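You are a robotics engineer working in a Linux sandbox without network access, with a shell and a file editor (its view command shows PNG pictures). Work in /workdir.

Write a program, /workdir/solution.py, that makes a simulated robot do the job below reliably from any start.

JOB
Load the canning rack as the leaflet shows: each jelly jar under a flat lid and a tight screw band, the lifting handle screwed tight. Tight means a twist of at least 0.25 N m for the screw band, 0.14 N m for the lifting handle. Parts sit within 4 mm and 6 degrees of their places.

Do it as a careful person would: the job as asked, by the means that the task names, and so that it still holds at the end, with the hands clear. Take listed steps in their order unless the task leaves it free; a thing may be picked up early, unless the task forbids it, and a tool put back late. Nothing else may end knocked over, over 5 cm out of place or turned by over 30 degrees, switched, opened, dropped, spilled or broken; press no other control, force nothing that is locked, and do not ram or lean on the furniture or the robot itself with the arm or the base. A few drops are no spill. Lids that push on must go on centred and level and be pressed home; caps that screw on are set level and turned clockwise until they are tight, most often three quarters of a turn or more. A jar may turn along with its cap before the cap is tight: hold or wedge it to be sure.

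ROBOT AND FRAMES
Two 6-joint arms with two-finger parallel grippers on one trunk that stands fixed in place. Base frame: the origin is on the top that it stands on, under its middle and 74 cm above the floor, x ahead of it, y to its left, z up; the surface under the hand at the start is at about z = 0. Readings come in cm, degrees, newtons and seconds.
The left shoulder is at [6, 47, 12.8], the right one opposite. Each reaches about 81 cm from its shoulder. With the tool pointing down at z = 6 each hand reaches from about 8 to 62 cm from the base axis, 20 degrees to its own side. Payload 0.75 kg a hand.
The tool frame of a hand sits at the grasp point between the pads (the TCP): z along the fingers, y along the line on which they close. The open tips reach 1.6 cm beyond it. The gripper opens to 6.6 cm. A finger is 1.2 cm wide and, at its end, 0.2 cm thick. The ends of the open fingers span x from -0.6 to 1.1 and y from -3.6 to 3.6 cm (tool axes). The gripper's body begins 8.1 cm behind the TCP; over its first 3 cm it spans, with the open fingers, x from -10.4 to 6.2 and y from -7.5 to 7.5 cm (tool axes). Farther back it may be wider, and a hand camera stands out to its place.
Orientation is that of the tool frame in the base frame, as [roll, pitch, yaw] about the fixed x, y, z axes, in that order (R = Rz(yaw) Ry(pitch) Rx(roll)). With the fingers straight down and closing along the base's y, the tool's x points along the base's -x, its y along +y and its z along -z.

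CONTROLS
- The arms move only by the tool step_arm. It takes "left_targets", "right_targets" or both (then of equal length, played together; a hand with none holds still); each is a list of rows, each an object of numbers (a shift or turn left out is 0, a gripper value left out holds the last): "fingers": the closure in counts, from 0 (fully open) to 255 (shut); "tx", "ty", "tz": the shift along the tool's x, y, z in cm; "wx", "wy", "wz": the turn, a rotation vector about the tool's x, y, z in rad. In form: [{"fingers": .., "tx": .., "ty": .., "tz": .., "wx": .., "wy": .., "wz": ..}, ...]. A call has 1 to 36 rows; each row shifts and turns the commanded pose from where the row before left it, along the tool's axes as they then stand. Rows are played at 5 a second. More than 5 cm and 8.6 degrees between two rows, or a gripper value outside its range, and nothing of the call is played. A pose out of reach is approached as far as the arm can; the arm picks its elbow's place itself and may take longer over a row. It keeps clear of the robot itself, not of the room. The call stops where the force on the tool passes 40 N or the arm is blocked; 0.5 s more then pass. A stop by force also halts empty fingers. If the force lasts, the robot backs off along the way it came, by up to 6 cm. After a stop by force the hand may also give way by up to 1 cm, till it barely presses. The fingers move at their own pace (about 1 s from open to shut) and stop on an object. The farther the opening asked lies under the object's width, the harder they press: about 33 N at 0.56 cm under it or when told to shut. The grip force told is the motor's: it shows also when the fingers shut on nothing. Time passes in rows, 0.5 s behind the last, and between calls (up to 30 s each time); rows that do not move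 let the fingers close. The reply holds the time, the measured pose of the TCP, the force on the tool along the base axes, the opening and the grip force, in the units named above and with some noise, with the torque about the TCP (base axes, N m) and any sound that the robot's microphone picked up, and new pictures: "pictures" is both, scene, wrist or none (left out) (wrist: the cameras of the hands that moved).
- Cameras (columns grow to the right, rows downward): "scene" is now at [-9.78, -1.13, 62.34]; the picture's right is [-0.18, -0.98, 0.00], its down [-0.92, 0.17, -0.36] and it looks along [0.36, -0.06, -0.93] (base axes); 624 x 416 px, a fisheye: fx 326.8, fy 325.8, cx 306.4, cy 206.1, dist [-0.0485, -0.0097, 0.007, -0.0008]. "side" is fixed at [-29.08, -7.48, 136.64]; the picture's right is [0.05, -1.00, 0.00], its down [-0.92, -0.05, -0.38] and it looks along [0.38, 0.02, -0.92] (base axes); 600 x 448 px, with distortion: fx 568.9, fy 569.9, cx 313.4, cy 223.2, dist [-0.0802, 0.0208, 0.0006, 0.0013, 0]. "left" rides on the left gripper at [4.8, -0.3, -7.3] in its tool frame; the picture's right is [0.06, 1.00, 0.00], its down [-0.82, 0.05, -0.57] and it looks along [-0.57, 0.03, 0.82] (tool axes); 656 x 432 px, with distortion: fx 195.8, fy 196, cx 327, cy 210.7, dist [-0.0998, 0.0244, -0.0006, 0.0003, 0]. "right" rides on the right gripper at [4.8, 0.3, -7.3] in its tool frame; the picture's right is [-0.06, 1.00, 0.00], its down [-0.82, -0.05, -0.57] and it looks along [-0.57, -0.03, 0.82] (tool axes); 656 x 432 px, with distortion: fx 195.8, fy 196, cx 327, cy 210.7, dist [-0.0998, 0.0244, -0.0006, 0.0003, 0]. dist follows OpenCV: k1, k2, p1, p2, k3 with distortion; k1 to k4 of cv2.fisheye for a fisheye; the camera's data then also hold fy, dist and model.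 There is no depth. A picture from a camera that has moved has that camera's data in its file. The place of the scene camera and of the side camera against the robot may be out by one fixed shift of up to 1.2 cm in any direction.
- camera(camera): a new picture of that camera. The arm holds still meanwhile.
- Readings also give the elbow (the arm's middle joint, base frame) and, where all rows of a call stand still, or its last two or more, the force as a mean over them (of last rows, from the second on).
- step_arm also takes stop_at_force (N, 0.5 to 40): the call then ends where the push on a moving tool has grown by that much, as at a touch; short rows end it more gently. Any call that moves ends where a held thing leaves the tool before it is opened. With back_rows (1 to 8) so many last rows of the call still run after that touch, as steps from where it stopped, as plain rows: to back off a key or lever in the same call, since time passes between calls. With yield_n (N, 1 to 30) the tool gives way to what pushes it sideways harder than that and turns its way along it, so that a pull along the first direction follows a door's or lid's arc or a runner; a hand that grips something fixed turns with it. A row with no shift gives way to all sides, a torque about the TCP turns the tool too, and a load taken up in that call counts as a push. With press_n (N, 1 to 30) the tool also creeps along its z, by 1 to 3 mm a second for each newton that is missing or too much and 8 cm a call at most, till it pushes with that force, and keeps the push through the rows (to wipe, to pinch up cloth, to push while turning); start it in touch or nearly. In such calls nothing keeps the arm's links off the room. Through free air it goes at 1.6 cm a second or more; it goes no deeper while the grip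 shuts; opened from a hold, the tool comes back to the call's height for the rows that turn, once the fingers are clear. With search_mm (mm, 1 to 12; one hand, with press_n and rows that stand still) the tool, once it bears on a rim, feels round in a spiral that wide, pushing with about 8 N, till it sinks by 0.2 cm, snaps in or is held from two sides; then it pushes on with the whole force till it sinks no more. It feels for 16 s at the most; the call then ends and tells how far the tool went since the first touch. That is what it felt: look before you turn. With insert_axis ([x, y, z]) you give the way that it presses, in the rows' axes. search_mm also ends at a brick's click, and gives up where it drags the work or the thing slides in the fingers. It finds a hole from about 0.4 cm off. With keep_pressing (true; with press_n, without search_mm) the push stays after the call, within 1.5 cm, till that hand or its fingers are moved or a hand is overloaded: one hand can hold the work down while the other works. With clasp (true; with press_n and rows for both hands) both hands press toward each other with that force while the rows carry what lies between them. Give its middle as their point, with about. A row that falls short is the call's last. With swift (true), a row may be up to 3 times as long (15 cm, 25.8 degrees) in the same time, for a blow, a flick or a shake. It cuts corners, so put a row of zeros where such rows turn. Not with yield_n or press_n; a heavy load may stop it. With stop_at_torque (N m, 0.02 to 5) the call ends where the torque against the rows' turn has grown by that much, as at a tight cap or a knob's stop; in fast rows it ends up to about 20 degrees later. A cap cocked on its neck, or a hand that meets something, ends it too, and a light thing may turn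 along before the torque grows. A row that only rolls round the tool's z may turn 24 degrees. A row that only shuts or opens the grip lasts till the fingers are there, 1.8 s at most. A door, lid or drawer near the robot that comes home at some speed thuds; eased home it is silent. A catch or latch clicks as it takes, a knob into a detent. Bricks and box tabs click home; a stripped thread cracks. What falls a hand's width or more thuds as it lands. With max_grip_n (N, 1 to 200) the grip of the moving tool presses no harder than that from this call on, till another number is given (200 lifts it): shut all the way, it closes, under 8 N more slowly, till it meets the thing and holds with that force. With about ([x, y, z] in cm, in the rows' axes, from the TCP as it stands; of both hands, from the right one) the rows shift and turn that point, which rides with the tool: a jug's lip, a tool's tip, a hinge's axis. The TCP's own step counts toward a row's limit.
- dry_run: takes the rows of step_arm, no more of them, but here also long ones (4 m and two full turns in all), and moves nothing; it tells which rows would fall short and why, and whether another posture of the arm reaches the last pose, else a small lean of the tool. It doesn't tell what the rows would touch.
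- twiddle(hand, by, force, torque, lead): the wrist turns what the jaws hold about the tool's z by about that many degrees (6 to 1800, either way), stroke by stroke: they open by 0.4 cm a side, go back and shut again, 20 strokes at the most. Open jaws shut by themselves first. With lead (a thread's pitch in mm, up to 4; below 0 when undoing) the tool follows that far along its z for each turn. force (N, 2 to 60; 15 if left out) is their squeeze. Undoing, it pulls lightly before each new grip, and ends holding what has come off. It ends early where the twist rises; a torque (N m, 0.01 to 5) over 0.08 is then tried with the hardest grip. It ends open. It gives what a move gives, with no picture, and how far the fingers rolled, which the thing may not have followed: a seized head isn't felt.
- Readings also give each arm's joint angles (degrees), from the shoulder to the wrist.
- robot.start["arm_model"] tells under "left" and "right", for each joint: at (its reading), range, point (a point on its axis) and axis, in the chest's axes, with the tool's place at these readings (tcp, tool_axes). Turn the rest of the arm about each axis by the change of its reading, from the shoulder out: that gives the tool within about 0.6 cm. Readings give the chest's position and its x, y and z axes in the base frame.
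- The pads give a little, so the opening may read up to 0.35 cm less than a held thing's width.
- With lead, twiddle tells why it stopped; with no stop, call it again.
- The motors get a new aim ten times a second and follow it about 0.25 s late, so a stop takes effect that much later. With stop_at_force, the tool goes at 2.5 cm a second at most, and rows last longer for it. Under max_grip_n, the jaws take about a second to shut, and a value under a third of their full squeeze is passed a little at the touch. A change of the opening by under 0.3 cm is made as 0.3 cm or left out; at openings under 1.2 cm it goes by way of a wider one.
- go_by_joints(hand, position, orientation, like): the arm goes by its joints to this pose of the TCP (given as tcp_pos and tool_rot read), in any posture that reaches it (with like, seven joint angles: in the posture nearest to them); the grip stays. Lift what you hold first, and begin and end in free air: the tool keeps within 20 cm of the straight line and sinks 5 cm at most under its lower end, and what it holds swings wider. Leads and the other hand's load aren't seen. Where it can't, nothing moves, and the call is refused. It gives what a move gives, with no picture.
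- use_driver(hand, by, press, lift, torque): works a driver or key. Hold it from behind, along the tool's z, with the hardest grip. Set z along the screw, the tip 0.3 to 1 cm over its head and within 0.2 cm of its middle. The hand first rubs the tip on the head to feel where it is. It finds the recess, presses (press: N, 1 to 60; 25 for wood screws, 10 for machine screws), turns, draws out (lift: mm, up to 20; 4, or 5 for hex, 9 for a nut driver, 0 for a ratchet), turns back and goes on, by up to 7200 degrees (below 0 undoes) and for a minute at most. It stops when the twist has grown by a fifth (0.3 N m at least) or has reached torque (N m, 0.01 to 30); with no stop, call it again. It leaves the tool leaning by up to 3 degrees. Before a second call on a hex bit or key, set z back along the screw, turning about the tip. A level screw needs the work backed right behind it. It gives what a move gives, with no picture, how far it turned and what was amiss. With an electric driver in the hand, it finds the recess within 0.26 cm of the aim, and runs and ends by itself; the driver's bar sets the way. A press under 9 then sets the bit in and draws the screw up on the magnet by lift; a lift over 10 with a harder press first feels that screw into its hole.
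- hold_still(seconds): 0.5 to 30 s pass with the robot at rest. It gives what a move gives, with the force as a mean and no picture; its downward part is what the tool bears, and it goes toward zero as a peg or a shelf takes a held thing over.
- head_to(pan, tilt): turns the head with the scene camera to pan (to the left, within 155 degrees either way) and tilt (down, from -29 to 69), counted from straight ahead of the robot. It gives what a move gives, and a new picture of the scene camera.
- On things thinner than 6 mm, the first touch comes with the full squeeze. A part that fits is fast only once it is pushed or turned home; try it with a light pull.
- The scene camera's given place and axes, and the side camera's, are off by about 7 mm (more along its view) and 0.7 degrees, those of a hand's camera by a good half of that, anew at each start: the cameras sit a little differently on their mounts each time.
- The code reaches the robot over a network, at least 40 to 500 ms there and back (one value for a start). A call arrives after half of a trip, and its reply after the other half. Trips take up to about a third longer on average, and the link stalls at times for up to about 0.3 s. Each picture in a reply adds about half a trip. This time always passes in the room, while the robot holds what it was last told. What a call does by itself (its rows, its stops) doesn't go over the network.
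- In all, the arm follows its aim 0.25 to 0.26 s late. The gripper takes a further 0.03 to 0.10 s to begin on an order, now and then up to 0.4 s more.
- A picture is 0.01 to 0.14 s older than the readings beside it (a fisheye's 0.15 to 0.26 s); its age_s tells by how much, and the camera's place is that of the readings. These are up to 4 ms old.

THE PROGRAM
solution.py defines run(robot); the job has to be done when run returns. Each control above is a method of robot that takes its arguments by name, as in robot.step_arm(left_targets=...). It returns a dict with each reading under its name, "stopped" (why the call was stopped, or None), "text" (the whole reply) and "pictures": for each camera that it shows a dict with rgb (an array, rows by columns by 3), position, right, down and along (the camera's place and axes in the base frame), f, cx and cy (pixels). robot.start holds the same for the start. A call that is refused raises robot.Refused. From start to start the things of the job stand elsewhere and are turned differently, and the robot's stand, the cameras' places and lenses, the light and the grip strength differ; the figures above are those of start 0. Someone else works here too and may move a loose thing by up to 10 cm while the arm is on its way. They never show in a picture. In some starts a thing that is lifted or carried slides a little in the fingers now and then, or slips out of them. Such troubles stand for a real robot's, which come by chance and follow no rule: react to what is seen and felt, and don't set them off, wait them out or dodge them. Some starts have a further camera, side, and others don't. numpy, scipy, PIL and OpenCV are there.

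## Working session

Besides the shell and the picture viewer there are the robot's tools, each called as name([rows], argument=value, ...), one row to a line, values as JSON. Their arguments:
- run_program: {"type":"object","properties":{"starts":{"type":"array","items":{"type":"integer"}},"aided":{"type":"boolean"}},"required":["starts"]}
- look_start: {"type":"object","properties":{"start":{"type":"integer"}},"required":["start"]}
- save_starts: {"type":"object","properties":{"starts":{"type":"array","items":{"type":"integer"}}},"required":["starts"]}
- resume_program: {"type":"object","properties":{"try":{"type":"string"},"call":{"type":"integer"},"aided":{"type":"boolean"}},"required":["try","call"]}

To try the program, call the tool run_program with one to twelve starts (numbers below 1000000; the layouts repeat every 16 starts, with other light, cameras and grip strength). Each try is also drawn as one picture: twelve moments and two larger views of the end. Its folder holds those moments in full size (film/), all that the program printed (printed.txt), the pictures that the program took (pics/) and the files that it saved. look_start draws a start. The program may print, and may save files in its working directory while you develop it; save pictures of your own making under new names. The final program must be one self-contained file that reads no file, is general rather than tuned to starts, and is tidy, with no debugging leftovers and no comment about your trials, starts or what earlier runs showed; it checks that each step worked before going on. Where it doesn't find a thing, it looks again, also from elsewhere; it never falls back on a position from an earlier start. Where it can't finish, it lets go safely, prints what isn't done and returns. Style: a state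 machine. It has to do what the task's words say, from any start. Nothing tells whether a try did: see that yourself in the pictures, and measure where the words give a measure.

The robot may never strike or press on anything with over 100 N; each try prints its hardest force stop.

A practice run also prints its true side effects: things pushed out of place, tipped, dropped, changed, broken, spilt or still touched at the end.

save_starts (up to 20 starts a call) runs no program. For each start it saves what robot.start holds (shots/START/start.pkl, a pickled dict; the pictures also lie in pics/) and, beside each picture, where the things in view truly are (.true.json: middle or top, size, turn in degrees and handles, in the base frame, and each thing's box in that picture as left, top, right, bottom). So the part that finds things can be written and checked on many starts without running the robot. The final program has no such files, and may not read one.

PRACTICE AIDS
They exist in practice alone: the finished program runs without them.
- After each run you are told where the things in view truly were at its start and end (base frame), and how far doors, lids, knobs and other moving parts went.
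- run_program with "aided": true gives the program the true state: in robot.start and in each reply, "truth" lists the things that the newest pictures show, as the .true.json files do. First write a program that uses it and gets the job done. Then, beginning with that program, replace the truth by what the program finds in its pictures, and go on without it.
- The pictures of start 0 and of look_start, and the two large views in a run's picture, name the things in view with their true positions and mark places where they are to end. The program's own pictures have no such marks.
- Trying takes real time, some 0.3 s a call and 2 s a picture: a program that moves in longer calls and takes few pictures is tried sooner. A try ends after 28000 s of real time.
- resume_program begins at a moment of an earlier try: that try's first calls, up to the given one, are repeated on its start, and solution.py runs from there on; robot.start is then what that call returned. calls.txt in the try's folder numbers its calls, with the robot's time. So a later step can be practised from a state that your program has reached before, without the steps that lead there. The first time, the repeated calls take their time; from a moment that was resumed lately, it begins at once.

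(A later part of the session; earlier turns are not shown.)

```bash
cd /workdir; cat src/c_vision.py
```

```text
# ---------------------------------------------------------------- finding the parts

def ramp(value, low, high):
    return np.clip((value - low) / (high - low), 0, 1)


class Colours:
    """How much each pixel of a picture looks like each material, judged against the green of the table."""

    def __init__(self, rgb):
        log = np.log(cv2.GaussianBlur(rgb, (0, 0), 0.7) + 4)
        tones = np.dstack([log[..., 1], log[..., 0] - log[..., 1], log[..., 2] - log[..., 1]])
        green = (tones[..., 1:].max(axis=2) < -0.03) & (tones[..., 1:].sum(axis=2) < -0.26) & (rgb[..., 1] > 50)
        light, red, blue = np.moveaxis(tones - np.median(tones[green] if green.any() else tones[0], axis=0), 2, 0)
        self.log = np.log(rgb + 25)
        grey = self.log.mean(axis=2, keepdims=True)
        self.sharp = 2 * (self.log - grey) + grey - cv2.GaussianBlur(grey, (0, 0), 1.8)[..., None]
        self.purple = ramp(np.minimum(red, blue), 0.35, 0.55)
        self.gold = ramp(-blue - 0.9 * np.maximum(red, 0), 0.0, 0.12) * ramp(red, 0.04, 0.14) * ramp(light, -1.9, -1.5)
        self.wood = ramp(red, 0.25, 0.35) * ramp(-blue, 0.05, 0.15) * (1 - self.gold)
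        self.black = ramp(-light, 0.8, 1.4) * (1 - self.purple)
        self.metal = ramp(blue + 0.5 * red, 0.07, 0.14) * ramp(-red, -0.35, -0.25) * (1 - self.black)
        self.paper = self.metal * ramp(light, 0.0, 0.15)
        self.table = 1 - np.max([self.purple, self.gold, self.wood, self.black, self.metal], axis=0)


def ring_mean(plan, image, inner, outer):
    """The mean of an image over a ring round each point of a plan; what is unseen counts a little against it."""
    reach = int(outer / plan.step)
    radius = np.hypot(*np.mgrid[-reach:reach + 1, -reach:reach + 1]) * plan.step
    ring = ((radius >= inner) & (radius <= outer)).astype(np.float32)
    seen = plan.seen.astype(np.float32)
    total, weight = (cv2.filter2D(layer, -1, ring / ring.sum(), borderType=cv2.BORDER_CONSTANT)
                     for layer in (plan.draw(image) * seen, seen))
    return total / np.maximum(weight, 0.65)


def summits(plan, score, least):
    """The places of a plan where score is highest for some way round, the best first."""
    score = cv2.GaussianBlur(score, (0, 0), 1.0)
    found = []
    tops = np.argwhere((score == ndimage.maximum_filter(score, 9)) & (score > least))
    for index in sorted(tops, key=lambda index: -score[tuple(index)]):
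        if all(gap(plan.point(index), other) > 4 for other, _ in found):
            found.append((plan.point(index), float(score[tuple(index)])))
    return found


def find_rack(view):
    """The middle of the rack in a view of the whole table, or None."""
    plan, colours = Plan(view, np.array([32, 0, PLATE_Z]), np.array([36, 56]), 0.4), view.colours
    score = (ring_mean(plan, colours.metal + 0.7 * (colours.purple + colours.gold), 0, PLATE_R)
             - ring_mean(plan, 1 - colours.table, PLATE_R + 0.6, PLATE_R + 2.2))
    found = summits(plan, score, 0.3)
    return at_height(found[0][0], 0) if found else None


def find_scenery(view, rack):
    """Upright cylinders (x, y, radius, top) over the lid board and the leaning leaflet."""
    plan = Plan(view, np.array([35, 0, 0.0]), np.array([45, 66]), 0.5)
    wood = ndimage.binary_opening(ring_mean(plan, view.colours.wood, 0, 1.0) > 0.4, iterations=2)
    columns = [(*point, 1.5, 0.7) for point in plan.xy[::3, ::3][wood[::3, ::3]]]
    paper = (plan.draw(view.colours.paper) > 0.5) & (np.linalg.norm(plan.xy - rack[:2], axis=2) > PLATE_R + 0.5)
    square = np.ones((15, 15), np.uint8)
    paper = cv2.morphologyEx(paper.astype(np.uint8), cv2.MORPH_CLOSE, square[:5, :5])
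    paper = ndimage.binary_fill_holes(np.pad(paper, ((0, 1), (0, 0)), constant_values=1))[:-1]
    paper = cv2.morphologyEx(paper.astype(np.uint8), cv2.MORPH_OPEN, square)
    foot = np.array([plan.xy[line.argmax(), k] for k, line in enumerate(paper.T) if line.any()]).reshape(-1, 2)
    foot = foot[(foot[:, 0] > 25) & (foot[:, 0] < 64) & (np.abs(foot[:, 1]) < 55)]
    if len(foot) > 30:
        slope = np.median((foot[20:, 0] - foot[:-20, 0]) / (foot[20:, 1] - foot[:-20, 1]))
        offset = foot[:, 0] - slope * foot[:, 1]
        on_line = foot[np.abs(offset - np.median(offset)) < 1.2, 1]
        for y in np.arange(on_line.min(), on_line.max() + 1, 2.0):
            x = np.median(offset) + slope * y
            columns += [(x + back, y - slope * back, 1.8, top) for back, top in LEAFLET_SLOPE]
    return columns


def handle_score(view, knob, axes):
    """For each axis, how well a rod and a flange stand out from the table behind a knob."""
    along = np.r_[-3.0, -2.2, 0.3, 0.6, np.arange(1.2, 8.3, 0.5)][:, None]
    width = np.where(along < 1, 1.1, 0.35)
    points = knob + axes[:, None] * (along - KNOB_Z)
    aside = unit(np.cross(axes, knob - view.p))[:, None]
    log = view.colours.log
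    left, right = (view.sample(log, view.project(points + side * aside * (width + 1.1))) for side in (-1, 1))
    middle = np.array([view.sample(log, view.project(points + side * aside * width)) for side in np.linspace(-1, 1, 5)])
    contrast = np.minimum(*(np.linalg.norm(middle - beside, axis=3) for beside in (left, right))).max(axis=0)
    uv, colours = view.project(points), view.colours
    other = view.sample(colours.purple + colours.gold + colours.wood + colours.black, uv)
    fits = ramp(contrast - 0.3 * np.linalg.norm(left - right, axis=2), 0.06, 0.25) * (1 - np.minimum(other, 1)) * view.sees(uv)
    return fits[:, 2:].mean(axis=1) - 0.25 * fits[:, :2].mean(axis=1)


def find_handle(view, centre, half):
    """Likely poses of the handle, lying or standing, each with a score."""
    found = []
    for z, axes in ((HANDLE.radius, np.array([towards(a) for a in np.arange(0, 360, 2) * DEG])),
                    (KNOB_Z, unit(np.array([[x, y, 1] for x in (-0.03, 0, 0.03) for y in (-0.03, 0, 0.03)])))):
        plan = Plan(view, at_height(centre, z), half, 0.25)
        dark = ring_mean(plan, view.colours.black, 0, 1.35) - ring_mean(plan, view.colours.black, 2.0, 2.8)
        for knob, darkness in summits(plan, dark, 0.3)[:12]:
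            scores = handle_score(view, knob, axes)
            axis = UP if z == KNOB_Z else axes[np.argmax(scores)]
            found.append((Thing(HANDLE, knob - KNOB_Z * axis, axis), float(scores.max() * np.sqrt(darkness))))
    return [(thing, score) for thing, score in found if score > 0.35]


def find_things(view, centre, half):
    """What looks like parts on the table round centre, roughly placed, the clearest first."""
    colours, found = view.colours, find_handle(view, centre, half)
    for kind, image, heights, top, inner, outer in ((JAR, colours.purple, [0], JELLY_Z, 0, 2.1),
                                                    (BAND, colours.gold, [0], 1.2, 2.05, 2.8),
                                                    (LID, colours.metal, LID_RESTS, 0.3, 0, 2.35)):
        for z in heights:
            plan = Plan(view, at_height(centre, z + top), half, 0.25)
            beside = colours.metal + colours.black + colours.purple if kind is LID else image
            score = ring_mean(plan, image, inner, outer) - ring_mean(plan, beside, outer + 0.5, outer + 1.3)
            if kind is BAND:
                score -= 0.5 * ring_mean(plan, image, 0, 1.0)
            if kind is LID:
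                wood = ring_mean(plan, colours.wood, 2.6, 4.5)
                score += (wood if z else 0.1 - wood) * 0.3 - 0.15 - ring_mean(plan, colours.purple, 0, 4)
            found += [(Thing(kind, at_height(point, z)), value) for point, value in summits(plan, score, 0.3)]
    things = []
    for thing, score in sorted(found, key=lambda pair: -pair[1]):
        if all(gap(thing.middle, other.middle) > 3.5 for other in things):
            thing.score = score
            things.append(thing)
    return things


# ---------------------------------------------------------------- measuring a part

def contour(thing, eye):
    """Points on the edges that a part shows to an eye, and the directions of those edges."""
    frame = turn_onto(UP, thing.axis)
    eye = frame.T @ (eye - thing.p)
    solids, arcs = PROFILES[thing.kind]
    distance, facing_eye = np.hypot(*eye[:2]), heading_of(eye)
    points, directions = [], []

    def circle(radius, z, side=0):
        angles = np.arange(0, 2 * np.pi, 0.28 / radius)
        angles = angles[side * (distance * np.cos(angles - facing_eye) - radius) >= 0]
        points.extend(radius * towards(a) + z * UP for a in angles)
        directions.extend(towards(a + np.pi / 2) for a in angles)

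    for radius, low, high in solids:
        circle(radius, low, 1 if eye[2] > low else -1)
        circle(radius, high, -1 if eye[2] > high else 1)
        for side in (-1, 1) if distance > radius else ():
            edge = radius * towards(facing_eye + side * np.arccos(radius / distance))
            heights = np.arange(low + 0.2, high, min(0.3 * np.linalg.norm(eye - [0, 0, high]) / distance, 2))
            points.extend(edge + z * UP for z in heights)
            directions.extend(UP for _ in heights)
    for arc in arcs:
        circle(*arc)
    points, directions = np.array(points), np.array(directions)
    if len(solids) > 1:
        rays = points[:, None] + unit(eye - points)[:, None] * np.geomspace(0.1, 12, 30)[:, None]
        off_axis, z = np.hypot(rays[..., 0], rays[..., 1]), rays[..., 2]
        shown = ~np.any([(off_axis < radius - 0.02) & (z > low) & (z < high) for radius, low, high in solids], axis=(0, 2))
        points, directions = points[shown], directions[shown]
    return thing.p + points @ frame.T, directions @ frame.T


def fit_outline(view, thing, freedoms):
    """Moves a part till its edges lie on those of the picture; None if too few of them do.

    Each freedom is a shift, a turn about the part's middle, and the amounts of it to try first.
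    """
    shifts, turns = (np.array([freedom[k] for freedom in freedoms], float) for k in (0, 1))
    image = view.colours.sharp
    smooth = cv2.GaussianBlur(image, (0, 0), 0.8)
    slopes = [cv2.Sobel(smooth, -1, *order, scale=1 / 8) * (view.blind < 0.5)[..., None] for order in ((1, 0), (0, 1))]

    def moved(points, x):
        return points + x @ shifts + (points - thing.middle) @ (from_vector(x @ turns) - np.eye(3)).T

    def posed(x):
        return Thing(thing.kind, moved(thing.p, x), from_vector(x @ turns) @ thing.axis)

    def edges():
        points, directions = contour(thing, view.p)
        uv = view.project(points)
        return points, uv, unit(view.project(points + 0.01 * directions) - uv) @ np.array([[0, 1], [-1, 0]])

    def support(uv, normals):
        dx, dy = (view.sample(slope, uv) for slope in slopes)
        across, along = dx * normals[:, :1] + dy * normals[:, 1:], dx * normals[:, 1:] - dy * normals[:, :1]
        return np.tanh(np.maximum(np.linalg.norm(across, axis=2) - 1.5 * np.linalg.norm(along, axis=2), 0) / 0.025)

    points, uv, normals = edges()
    trials = np.stack(np.meshgrid(*(freedom[2] for freedom in freedoms)), -1).reshape(-1, 1, len(freedoms))
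    uv = view.project(points + trials @ shifts + np.cross(trials @ turns, points - thing.middle))
    thing = posed(trials[np.argmax(support(uv, normals).sum(axis=1)), 0])
    for reach in (3, 2, 1.5):
        points, uv, normals = edges()
        offset, strength = strongest_edges(view, image, uv, normals, reach, signed=False)
        weight, target = np.tanh(strength / 0.025), uv + normals * offset[:, None]
        fit = least_squares(lambda x: np.r_[weight * ((view.project(moved(points, x)) - target) * normals).sum(axis=1), x],
                            np.zeros(len(freedoms)), loss="cauchy", f_scale=0.6)
        thing = posed(fit.x)
    points, uv, normals = edges()
    near = support(uv + normals * np.array([-1.0, 0.0, 1.0])[:, None, None], normals).max(axis=0)
    thing.score = near.sum() / max(view.sees(uv).sum(), 0.6 * len(uv))
    thing.tint = tint_of(view, thing)
    return thing


def tint_of(view, thing):
    """How well the top of a part has the colour of its kind."""
    colours = view.colours
    image, radii = {JAR: (colours.purple, (0.7, 1.5)), BAND: (colours.gold, (2.2, 2.6)), HANDLE: (colours.black, (0.5, 1.0)),
                    LID: (1 - colours.purple - colours.gold - colours.wood, (0.7, 1.5, 2.2))}[thing.kind]
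    disc = np.array([radius * towards(a) for radius in radii for a in np.arange(20) * np.pi / 10])
    uv = view.project(thing.p + (disc + (thing.kind.height - 0.2) * UP) @ turn_onto(UP, thing.axis).T)
    return float(view.sample(image, uv)[view.sees(uv)].sum() / max(view.sees(uv).sum(), 10))


def measure(view, thing, free_height=False, spread=1.0):
    """A part on the table or in the rack, placed exactly by its edges; None if it isn't there."""
    none, steps = np.zeros(3), np.arange(-spread, spread + 0.01, 0.1)
    freedoms = [([1, 0, 0], none, steps), ([0, 1, 0], none, steps)]
    if not thing.upright:
        aside = np.cross(UP, thing.axis)
        freedoms = [(thing.axis, none, steps[::2]), (aside, none, steps), (none, UP / 5, np.arange(-0.6, 0.61, 0.12))]
    if free_height:
        ray = view.p - thing.p - thing.axis * thing.kind.height
        freedoms.append((ray / ray[2], none, [-0.6, -0.3, 0, 0.3, 0.6]))
    return fit_outline(view, thing, freedoms)


def measure_held(view, load, p, R):
    """A part in the fingers of a hand at pose (p, R), in the tool frame; None if it isn't clear."""
    none, steps = np.zeros(3), np.arange(-0.8, 0.81, 0.1)
    freedoms = [(R[:, 0], none, steps), (R[:, 1] / 5, none, [0])]
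    if load.kind is not LID:
        freedoms += [(R[:, 2], none, steps[::2]), (none, R[:, 1] / 5, steps[::2]), (none, R[:, 0] / 50, [0])]
    found = fit_outline(view, load.carried(p, R), freedoms)
    return found and found.relative(p, R)
```

```bash
cd /workdir; cat src/d_arm.py src/e_room.py
```

```text
# ---------------------------------------------------------------- one arm

class Trouble(Exception):
    """A step did not work out; it may be tried again."""


class Arm:
    """Moves one hand to true poses, making up for the play of its joints."""

    def __init__(self, robot, side, calibration):
        start = robot.start
        self.robot, self.side = robot, side
        self.sign = 1 if side == "left" else -1
        self.shoulder = np.array(start["chest position"]) + start["arm_model"][side]["point"][1]
        self.read(start)
        self.aim = self.q.copy()
        self.play, self.bias = JOINT_PLAY.copy(), np.zeros(6)
        self.load = None
        view = View(start["pictures"][side])
        p, R = forward(self.q)
        self.model = ArmModel(calibration, int(side == "right"), self.shoulder,
                              R.T @ (view.p - self.shoulder - p), R.T @ view.R)

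    def read(self, reply):
        R = Rotation.from_euler("xyz", reply[self.side + "_tool_rot"], degrees=True).as_matrix()
        self.q = inverse(reply[self.side + "_tcp_pos"] - self.shoulder, R)
        self.opening = reply[self.side + "_opening"]
        self.force = np.array(reply.get(self.side + "_mean force", reply[self.side + "_force"]))
        self.moment = np.array(reply[self.side + "_moment"])

    @property
    def p(self):
        return self.model.tool(self.q)[0]

    @property
    def R(self):
        return self.model.tool(self.q)[1]

    def bearing(self, p):
        return heading_of(p - self.shoulder)

    def polar(self, bearing, radius, z):
        return at_height(self.shoulder + radius * towards(bearing), z)

    def reaches(self, p, R):
        q = self.model.joints(p, R)
        return bool(np.all(q > JOINT_LOW) and np.all(q < JOINT_HIGH))

    def eased(self, p, R):
        """The orientation R, leant outwards as far as it takes to reach p."""
        across = towards(self.bearing(p) - np.pi / 2)
        for angle in np.arange(0, 30) * DEG:
            leant = from_vector(across * angle) @ R
            if self.model.joints(p, leant)[2] > JOINT_LOW[2]:
                return leant
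        return R

    def send(self, rows, **options):
        try:
            reply = self.robot.step_arm(**{self.side + "_targets": rows}, **options)
        except self.robot.Refused as refusal:
            raise Trouble(f"the {self.side} arm refused a move: {refusal}")
        self.read(reply)
        if reply["stopped"] or any("out of reach" in key for key in reply):
            self.aim = self.q.copy()
            raise Trouble(f"the {self.side} hand was stopped: {reply['stopped'] or 'out of reach'}")
        return reply

    def command(self, aims, rest=0, **options):
        """Plays joint aims, in as many rows as the limits ask for."""
        steps = [self.aim]
        for aim in aims:
            (p0, R0), (p1, R1) = forward(steps[-1]), forward(aim)
            turn = max(angle_between(R0, R1), abs(aim[5] - steps[-1][5]))
            most = 23 * DEG if np.array_equal(aim[:5], steps[-1][:5]) else 8.2 * DEG
            parts = np.ceil(max(np.linalg.norm(p1 - p0) / 4.5, turn / most, 1))
            steps.extend(np.linspace(steps[-1], aim, int(parts) + 1)[1:])
        steps += steps[-1:] * rest
        for first in range(0, len(steps) - 1, 36):
            poses = [forward(step) for step in steps[first:first + 37]]
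            rows = [np.r_[R0.T @ (p1 - p0), to_vector(R0.T @ R1)] for (p0, R0), (p1, R1) in zip(poses, poses[1:])]
            rows = [dict(zip(("tx", "ty", "tz", "wx", "wy", "wz"), row.round(6).tolist())) for row in rows]
            reply = self.send(rows, **options)
            self.aim = steps[first + len(rows)]
        return reply

    def follow(self, path, rest=0, free=True):
        """Follows joint angles, each aim leading its joint by the play; in free air it learns that play."""
        before, q, aim, way, aims = self.q, self.q, self.aim, np.zeros(6), []
        for target in path:
            moves = np.abs(target - q) > 0.05 * DEG
            way = np.where(moves, np.sign(target - q), way)
            q = np.where(moves, target, q)
            aim = np.where(moves, q + self.bias + way * self.play, aim)
            aims.append(aim)
        reply = self.command(aims, rest)
        if free:
            stuck = (self.q - before) / (q - before + 1e-9) < 0.3
            short = 0.7 * (q - self.q) * np.abs(way) + 0.15 * JOINT_PLAY * way * stuck
            play = np.clip(self.play + short * way / 2, 0.6 * JOINT_PLAY, 2 * JOINT_PLAY)
            self.bias, self.play = self.bias + short - way * (play - self.play), play
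        return reply

    def line(self, p, R, step, start=None):
        """Joint angles along a straight line of the tool."""
        p0, R0 = self.model.tool(self.q if start is None else start)
        turn = to_vector(R @ R0.T)
        count = int(np.ceil(max(np.linalg.norm(p - p0) / step, np.linalg.norm(turn) / (5 * DEG), 1)))
        return [self.model.joints(p0 + t * (p - p0), from_vector(t * turn) @ R0)
                for t in np.arange(1, count + 1) / count]

    def arc(self, p, R, start=None):
        """Joint angles along a curve round the shoulder, the wrist turning evenly."""
        q0, q1 = self.q if start is None else start, self.model.joints(p, R)
        p0, R0 = self.model.tool(q0)
        ends = np.array([[self.bearing(end), gap(end, self.shoulder), end[2]] for end in (p0, p)])
        swing, roll = ends[1, 0] - ends[0, 0], q1[5] - q0[5]
        rest = to_vector((rot_z(swing) @ R0 @ rot_z(roll)).T @ R)
        turn = max(abs(swing - roll), abs(roll) / 1.5) + np.linalg.norm(rest)
        count = int(np.ceil(max(np.linalg.norm(p - p0) / 3.0, turn / (7.5 * DEG), 1)))
        path = []
        for t in np.arange(1, count + 1) / count:
            on_way = self.polar(*(ends[0] + t * (ends[1] - ends[0])))
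            turned = rot_z(t * swing) @ R0 @ rot_z(t * roll) @ from_vector(t * rest)
            path.append(self.model.joints(on_way, self.eased(on_way, turned)))
        return path

    def swing(self, p, R, start=None):
        """Joint angles of a way on which all joints turn evenly."""
        q0, q1 = self.q if start is None else start, self.model.joints(p, R)
        return list(np.linspace(q0, q1, int(np.max(np.abs(q1 - q0)) / (4 * DEG)) + 2)[1:])

    def move(self, p, R, step=1.5):
        self.follow(self.line(p, R, step))

    def trimmed(self, p, R, slack):
        """Joint angles for a pose; large joints within slack stay, and the wrist makes up for them."""
        q = self.model.joints(p, R)
        q[:3] = np.where(np.abs(q - self.q)[:3] < np.array(slack) * DEG, self.q[:3], q[:3])
        tcp, axes = self.model.tool(q)
        wrist = tcp - HAND * axes[:, 2]
        along = unit(p - wrist)
        return self.model.joints(wrist + HAND * along, turn_onto(R[:, 2], along) @ R)

    def settle(self, p, R, across=0.07, along=0.25):
        """Corrects the pose till the tool is within these distances of it, across and along the fingers."""
        for _ in range(8):
            miss = R.T @ (p - self.p)
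            if np.hypot(*miss[:2]) < across and abs(miss[2]) < along and angle_between(R, self.R) < 1.2 * DEG:
                return
            self.follow([self.trimmed(p, R, (0.25, along, 0.25))], rest=1)
        if np.linalg.norm(p - self.p) > 0.8:
            raise Trouble(f"the {self.side} hand does not get to {np.round(p, 1)}")

    def creep(self, p, R, step=0.6):
        """Goes straight to p a short step at a time, till it meets something; tells how much of the way is left."""
        way = unit(p - self.p)
        way = R[:, 2] if way @ R[:, 2] > 0.9 else way
        learnt, stalls, left = (self.bias, self.play), 0, (p - self.p) @ way
        while left > 0.12 and stalls < 3:
            asked = left / np.ceil(left / step)
            self.follow([self.trimmed(p - (left - asked) * way, R, (0.2, 0, 0.12))], rest=1)
            left, gain = (p - self.p) @ way, left - (p - self.p) @ way
            learnt, stalls = ((self.bias, self.play), 0) if gain > 0.4 * asked else (learnt, stalls + 1)
        self.bias, self.play = learnt
        return left

    def bear_down(self, force):
        """Presses down with about this force, by the spring of the shoulder."""
        aim = self.aim.copy()
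        aim[1] = self.q[1] + self.bias[1]
        aim[1] += self.play[1] + force * gap(self.p, self.shoulder) / SHOULDER_SPRING if force else 0.3 * self.play[1]
        self.command([aim])

    def roll_to(self, angle):
        self.command([np.r_[self.aim[:5], angle]], rest=1)

    def relax(self):
        """Stops pushing on whatever the hand touches."""
        self.command([self.q + self.bias])

    def set_fingers(self, opening, **options):
        counts = float(np.clip(255 * (1 - opening / FULL_OPENING), 0, 255))
        self.send([{"fingers": counts}, {"fingers": counts}], **options)

    def release(self, opening=FULL_OPENING):
        self.load = None
        self.set_fingers(opening, max_grip_n=200)

    def look(self):
        """A picture of the hand camera in its true pose, the fingers marked as blind."""
        reply = self.send([{"tz": 0.0}], pictures="wrist")
        view = View(reply["pictures"].get(self.side) or self.robot.camera(camera=self.side)["pictures"][self.side])
        view.p, view.R = self.model.camera(self.q)
        p, R = self.model.mount()
        for solid in finger_solids(self.opening):
            corners = np.clip(view.pixels((solid - p) @ R), -3000, 3000).astype(np.int32)
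            cv2.fillConvexPoly(view.blind, cv2.convexHull(corners), 1.0)
        return view

    def check_rack(self, view):
        """Learns from the holes of the rack in a fresh view; tells whether they were seen."""
        calibration = self.model.calibration
        sighting = sight_rack(view, calibration.rack, calibration.rack_turn)
        good = sighting is not None and self.model.add_rack(self.q, sighting)
        view.p, view.R = self.model.camera(self.q)
        return good


# ---------------------------------------------------------------- room to move

def block(front, rear, step=0.9):
    """Points on the skin of a block between two rectangles, each given as z, x0, x1, y0, y1."""
    points = []
    for t in np.linspace(0, 1, int(abs(front[0] - rear[0]) / step) + 2):
        z, x0, x1, y0, y1 = np.array(front) * (1 - t) + np.array(rear) * t
        xs, ys = (np.linspace(low, high, int((high - low) / step) + 2) for low, high in ((x0, x1), (y0, y1)))
        points += [(x, y, z) for x in xs for y in ys if t in (0, 1) or x in xs[[0, -1]] or y in ys[[0, -1]]]
    return np.array(points)


FINGER = np.r_[block((1.6, -0.28, 0.82, 0, 0.25), (-2.4, -1.6, 1.75, 0.3, 2.0), 0.6),
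               block((-2.4, -1.6, 1.75, 0.3, 2.0), (-4.5, -2.5, 2.5, 0.4, 2.8), 1.1),
               block((-4.5, -2.5, 2.5, 0.4, 2.8), (-7.4, -2.2, 2.2, 0.4, 2.7), 1.5)]
BODY = np.r_[block((-7.4, -2.8, 2.8, -7.5, 7.5), (-10, -2.8, 2.8, -7.5, 7.5), 1.6),
             block((-7.1, 2.8, 6.2, -1.4, 1.4), (-9.4, 2.8, 6.2, -1.4, 1.4), 1.3),
             block((-8.6, -4.2, 1.5, -2.4, 2.4), (-13.5, -4.2, 1.5, -2.4, 2.4), 2.5),
             block((-9.8, -11.3, -9, -2.6, 2.6), (-13.5, -9, -4, -2.6, 2.6), 1.5),
             block((-13.5, -3, 3, -3, 3), (-23, -3, 3, -3, 3), 2.5)]


def hand_shape(opening=FULL_OPENING):
    finger = FINGER + [0, opening / 2, 0]
    return np.r_[finger, finger * [1, -1, 1], BODY]


def outline_of(thing):
    """Points round both ends and the middle of a part."""
    ring = np.array([towards(a) for a in np.arange(10) * np.pi / 5]) * thing.kind.radius @ turn_onto(UP, thing.axis).T
    return np.concatenate([thing.p + thing.axis * thing.kind.height * t + ring for t in (0, 0.5, 1)])


def columns_of(thing):
    """Upright cylinders (x, y, radius, top) that enclose a part."""
    kind = thing.kind
    if thing.upright:
        return [(*thing.p[:2], kind.radius, thing.p[2] + kind.height)]
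    along = np.linspace(0, kind.height, int(kind.height / 1.5) + 2)
    return [(*point[:2], kind.radius, point[2] + kind.radius) for point in thing.p + along[:, None] * thing.axis]


def distance_to(points, columns):
    """The least distance, up to 4, of some points from some upright cylinders."""
    low, high = points.min(axis=0) - 4, points.max(axis=0) + 4
    centres, radii = columns[:, :2], columns[:, 2:3]
    near = columns[np.all((centres + radii > low[:2]) & (centres - radii < high[:2]), axis=1) & (columns[:, 3] > low[2])]
    beside = np.hypot(points[:, None, 0] - near[:, 0], points[:, None, 1] - near[:, 1]) - near[:, 2]
    return float(np.maximum(beside, points[:, None, 2] - near[:, 3]).min(initial=4.0))


def top_pose(thing, heading):
    """The pose in which the hand holds an upright part from above."""
    R = facing(heading)
    return thing.p + UP * thing.kind.grip - R[:, 0] * thing.kind.offset, R


def side_pose(point, heading, elevation):
    """The pose in which the pads pinch point, the fingers coming in along heading and sloping down."""
    R = facing(heading, elevation - np.pi / 2)
    return point - R @ [PAD_X, 0, 1.1], R


def way_in(p, R):
    """The poses by which a slanting hand comes to a grip: high behind it, behind it, at it."""
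    return [(p - 6 * R[:, 2] + 8 * UP, R), (p - 6 * R[:, 2], R), (p - 3 * R[:, 2], R), (p, R)]


class Room:
    """What stands on the table and in the rack, and how the hands get at it."""

    MAST = [(0, 0, 5.6, 5.5), (0, 0, 4.3, 13), (-2, 0, 3.2, 35), (-6, 0, 4, 60)]

    def __init__(self, calibration, shoulders):
        self.calibration = calibration
        self.robot = self.MAST + [(*shoulder[:2], *size) for shoulder in shoulders for size in ((10.2, 2.5), (7, 17))]
        self.scenery, self.things = [], []
        self.racked = {}

    def place(self, number):
        """Places 0 to 3 of the rack are its cups, place 4 is its stud."""
        return self.calibration.cup(number) if number < 4 else self.calibration.rack

    def record(self, kind, number, thing):
        self.racked[kind, number] = thing.relative(self.calibration.rack, rot_z(self.calibration.rack_turn))

    def part(self, kind, number):
        return self.racked[kind, number].carried(self.calibration.rack, rot_z(self.calibration.rack_turn))

    def parts(self):
        return self.things + [self.part(*key) for key in self.racked]

    def columns(self, ignore=None):
        """All that is in the way, but for the parts round the point ignore."""
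        rack = self.calibration.rack
        columns = [(*rack[:2], PLATE_R, PLATE_Z), (*rack[:2], 0.9, STUD_Z)]
        columns += [(*self.place(number)[:2], CUP_R + 0.2, CUP_Z) for number in range(4)]
        for thing in self.parts():
            if ignore is None or gap(thing.middle, ignore) > 2:
                columns += columns_of(thing)
        return np.array(columns + self.robot + self.scenery)

    def ceiling(self):
        """The height above which a hand passes over all parts."""
        return max([JAR.height + PLATE_Z] + [column[3] for thing in self.parts() for column in columns_of(thing)])

    def clearance(self, poses, ignore=None, load=None):
        """How close the open hand, and a load given in its frame, come to anything in these poses."""
        columns = self.columns(ignore)
        shape = hand_shape() if load is None else np.r_[hand_shape(), outline_of(load)]
        return min(min(distance_to(p + shape @ R.T, columns), p[2] + (BODY @ R[2]).min()) for p, R in poses)

    def plan_grip(self, arm, thing, liked=0.0, spare=0.0):
        """The best heading to hold an upright part from above, near liked as counted from the bearing."""
        best, bearing = None, arm.bearing(thing.p)
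        for turn in np.arange(-165, 166, 15) * DEG:
            p, R = top_pose(thing, bearing + turn)
            entry = at_height(p, thing.p[2] + thing.kind.height + TIP + 0.5)
            if arm.reaches(p, R) and arm.reaches(entry + spare * towards(bearing), R):
                room = self.clearance([(p, R), (entry, R), (entry + 5 * UP, R)], thing.middle)
                score = min(room, 2.5) - 0.3 * abs(turn - liked)
                if room > 0.2 + spare / 2 and (best is None or score > best[0]):
                    best = score, bearing + turn

    def can_grip(self, arm, thing, spare=0.5):
        return self.plan_grip(arm, thing, spare=spare) is not None

    def free_spots(self, kind, arms):
        """Places on the table for a part within reach of these arms, the roomiest first."""
        columns = self.columns()
        spots = np.mgrid[4:42:1.0, -45:45:1.0].reshape(2, -1).T
        radii = np.array([np.linalg.norm(spots - arm.shoulder[:2], axis=1) for arm in arms])
        room = (np.linalg.norm(spots[:, None] - columns[:, :2], axis=2) - columns[:, 2]
                - np.clip(columns[:, 3] - 3, 0, 6) * 0.3).min(axis=1) - kind.radius
        score = np.minimum(room, 9) - 0.3 * np.maximum(radii.max(axis=0) - 48, 0)
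        usable = (room > 0.5) & (radii.min(axis=0) > 22) & (radii.max(axis=0) < 58)
        return [Thing(kind, at_height(spots[k], 0)) for k in np.argsort(-score) if usable[k]]

    def plan_spot(self, kind, arms):
        """A spot where any of these arms can set a part down and take it."""
        spots = self.free_spots(kind, arms)[:60]
        return next((spot for spot in spots if all(self.can_grip(arm, spot) for arm in arms)), None)

    def side_grips(self, arm, point, headings, elevations, sweep, ignore):
        """Slanting grips on point that stay clear while turned by sweep either way: room, heading, elevation."""
        grips = []
        for heading in headings:
            for elevation in elevations:
                poses = way_in(*side_pose(point, heading + sweep, elevation))
                poses.append(side_pose(point, heading - sweep, elevation))
                if all(arm.reaches(*pose) for pose in poses):
                    grips.append((self.clearance(poses, ignore), heading, elevation))
        return sorted((grip for grip in grips if grip[0] > 0.3), reverse=True)

    def plan_two_hands(self, arms, axis):
        """Which arm holds the jar at axis and which turns its band, each with its heading and elevation."""
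        low, high, shape, best = at_height(axis, HOLD_Z), at_height(axis, TURN_Z), hand_shape(5.8), (0.25, None)
        for holder, turner in (arms, arms[::-1]):
            holds = self.side_grips(holder, low, np.arange(0, 360, 10) * DEG, np.array([19, 23, 27, 32]) * DEG, 0, axis)
            if not holds:
                continue
            turns = self.side_grips(turner, high, turner.bearing(axis) + np.arange(-70, 71, 10) * DEG,
                                    np.array([45, 55, 65, 75]) * DEG, SWEEP, axis)
            for turn_room, turn_heading, turn_elevation in turns:
                poses = [side_pose(high, turn_heading + side, turn_elevation) for side in (-SWEEP, SWEEP)]
                tree = cKDTree(np.concatenate([p + shape @ R.T for p, R in poses]))
                for hold_room, *hold in holds:
                    p, R = side_pose(low, *hold)
                    between = tree.query(p + shape @ R.T, distance_upper_bound=3)[0].min() - 0.1
                    rooms = np.minimum([hold_room, turn_room, between], 2)
                    score = rooms.min() + 0.2 * rooms.mean() - 0.2 * abs(turn_elevation - 58 * DEG)
                    if score > best[0]:
                        best = score, ((holder, *hold), (turner, turn_heading, turn_elevation))
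        return best[1]

    def plan_rod_grip(self, arms, handle):
        """Which arm takes the lying handle by its rod, and the pose in which it does."""
        point, options = handle.p + handle.axis * ROD_GRIP, []
        for arm in arms:
            for slope in np.array([20, 27, 34]) * DEG:
                for skew in np.array([0, -7, 7, -14, 14]) * DEG:
                    p, R = side_pose(point, heading_of(handle.axis) + skew, np.pi / 2 + slope)
                    p = p + 0.3 * R[:, 2]
                    poses = [(p, R), (p + 3 * UP, R), (p + 8 * UP, R)]
                    if arm.reaches(*poses[0]) and arm.reaches(*poses[1]):
                        room = self.clearance(poses, handle.middle)
                        score = min(room, 2) - slope - 4 * abs(skew) - 0.01 * gap(point, arm.shoulder)
                        options += [(score, arm, p, R)] if room > 0.2 else []
        return max(options, key=lambda option: option[0])[1:] if options else None

    def plan_standing(self, arm, load, taker):
        """Where and in which pose arm stands up the handle that it holds by the rod."""
        others = [taker] if taker is not arm else []
        level = turn_onto(load.axis, facing(0, -70 * DEG).T @ UP)
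        for spot in self.free_spots(HANDLE, [arm] + others)[:80]:
            if not self.can_grip(taker, spot):
                continue
            options = []
            for turn in np.arange(-90, 91, 15) * DEG:
                R = facing(arm.bearing(spot.p) + turn, -70 * DEG) @ level
                p = spot.p - R @ load.p
                poses = way_in(p, R) + [(p + 9 * UP, R)]
                if all(arm.reaches(*pose) for pose in poses):
                    options.append((min(self.clearance(poses), 2) - 0.3 * abs(turn), p, R))
            if options and max(option[0] for option in options) > 0.6:
                return (spot, *max(options, key=lambda option: option[0])[1:])
        return None
```

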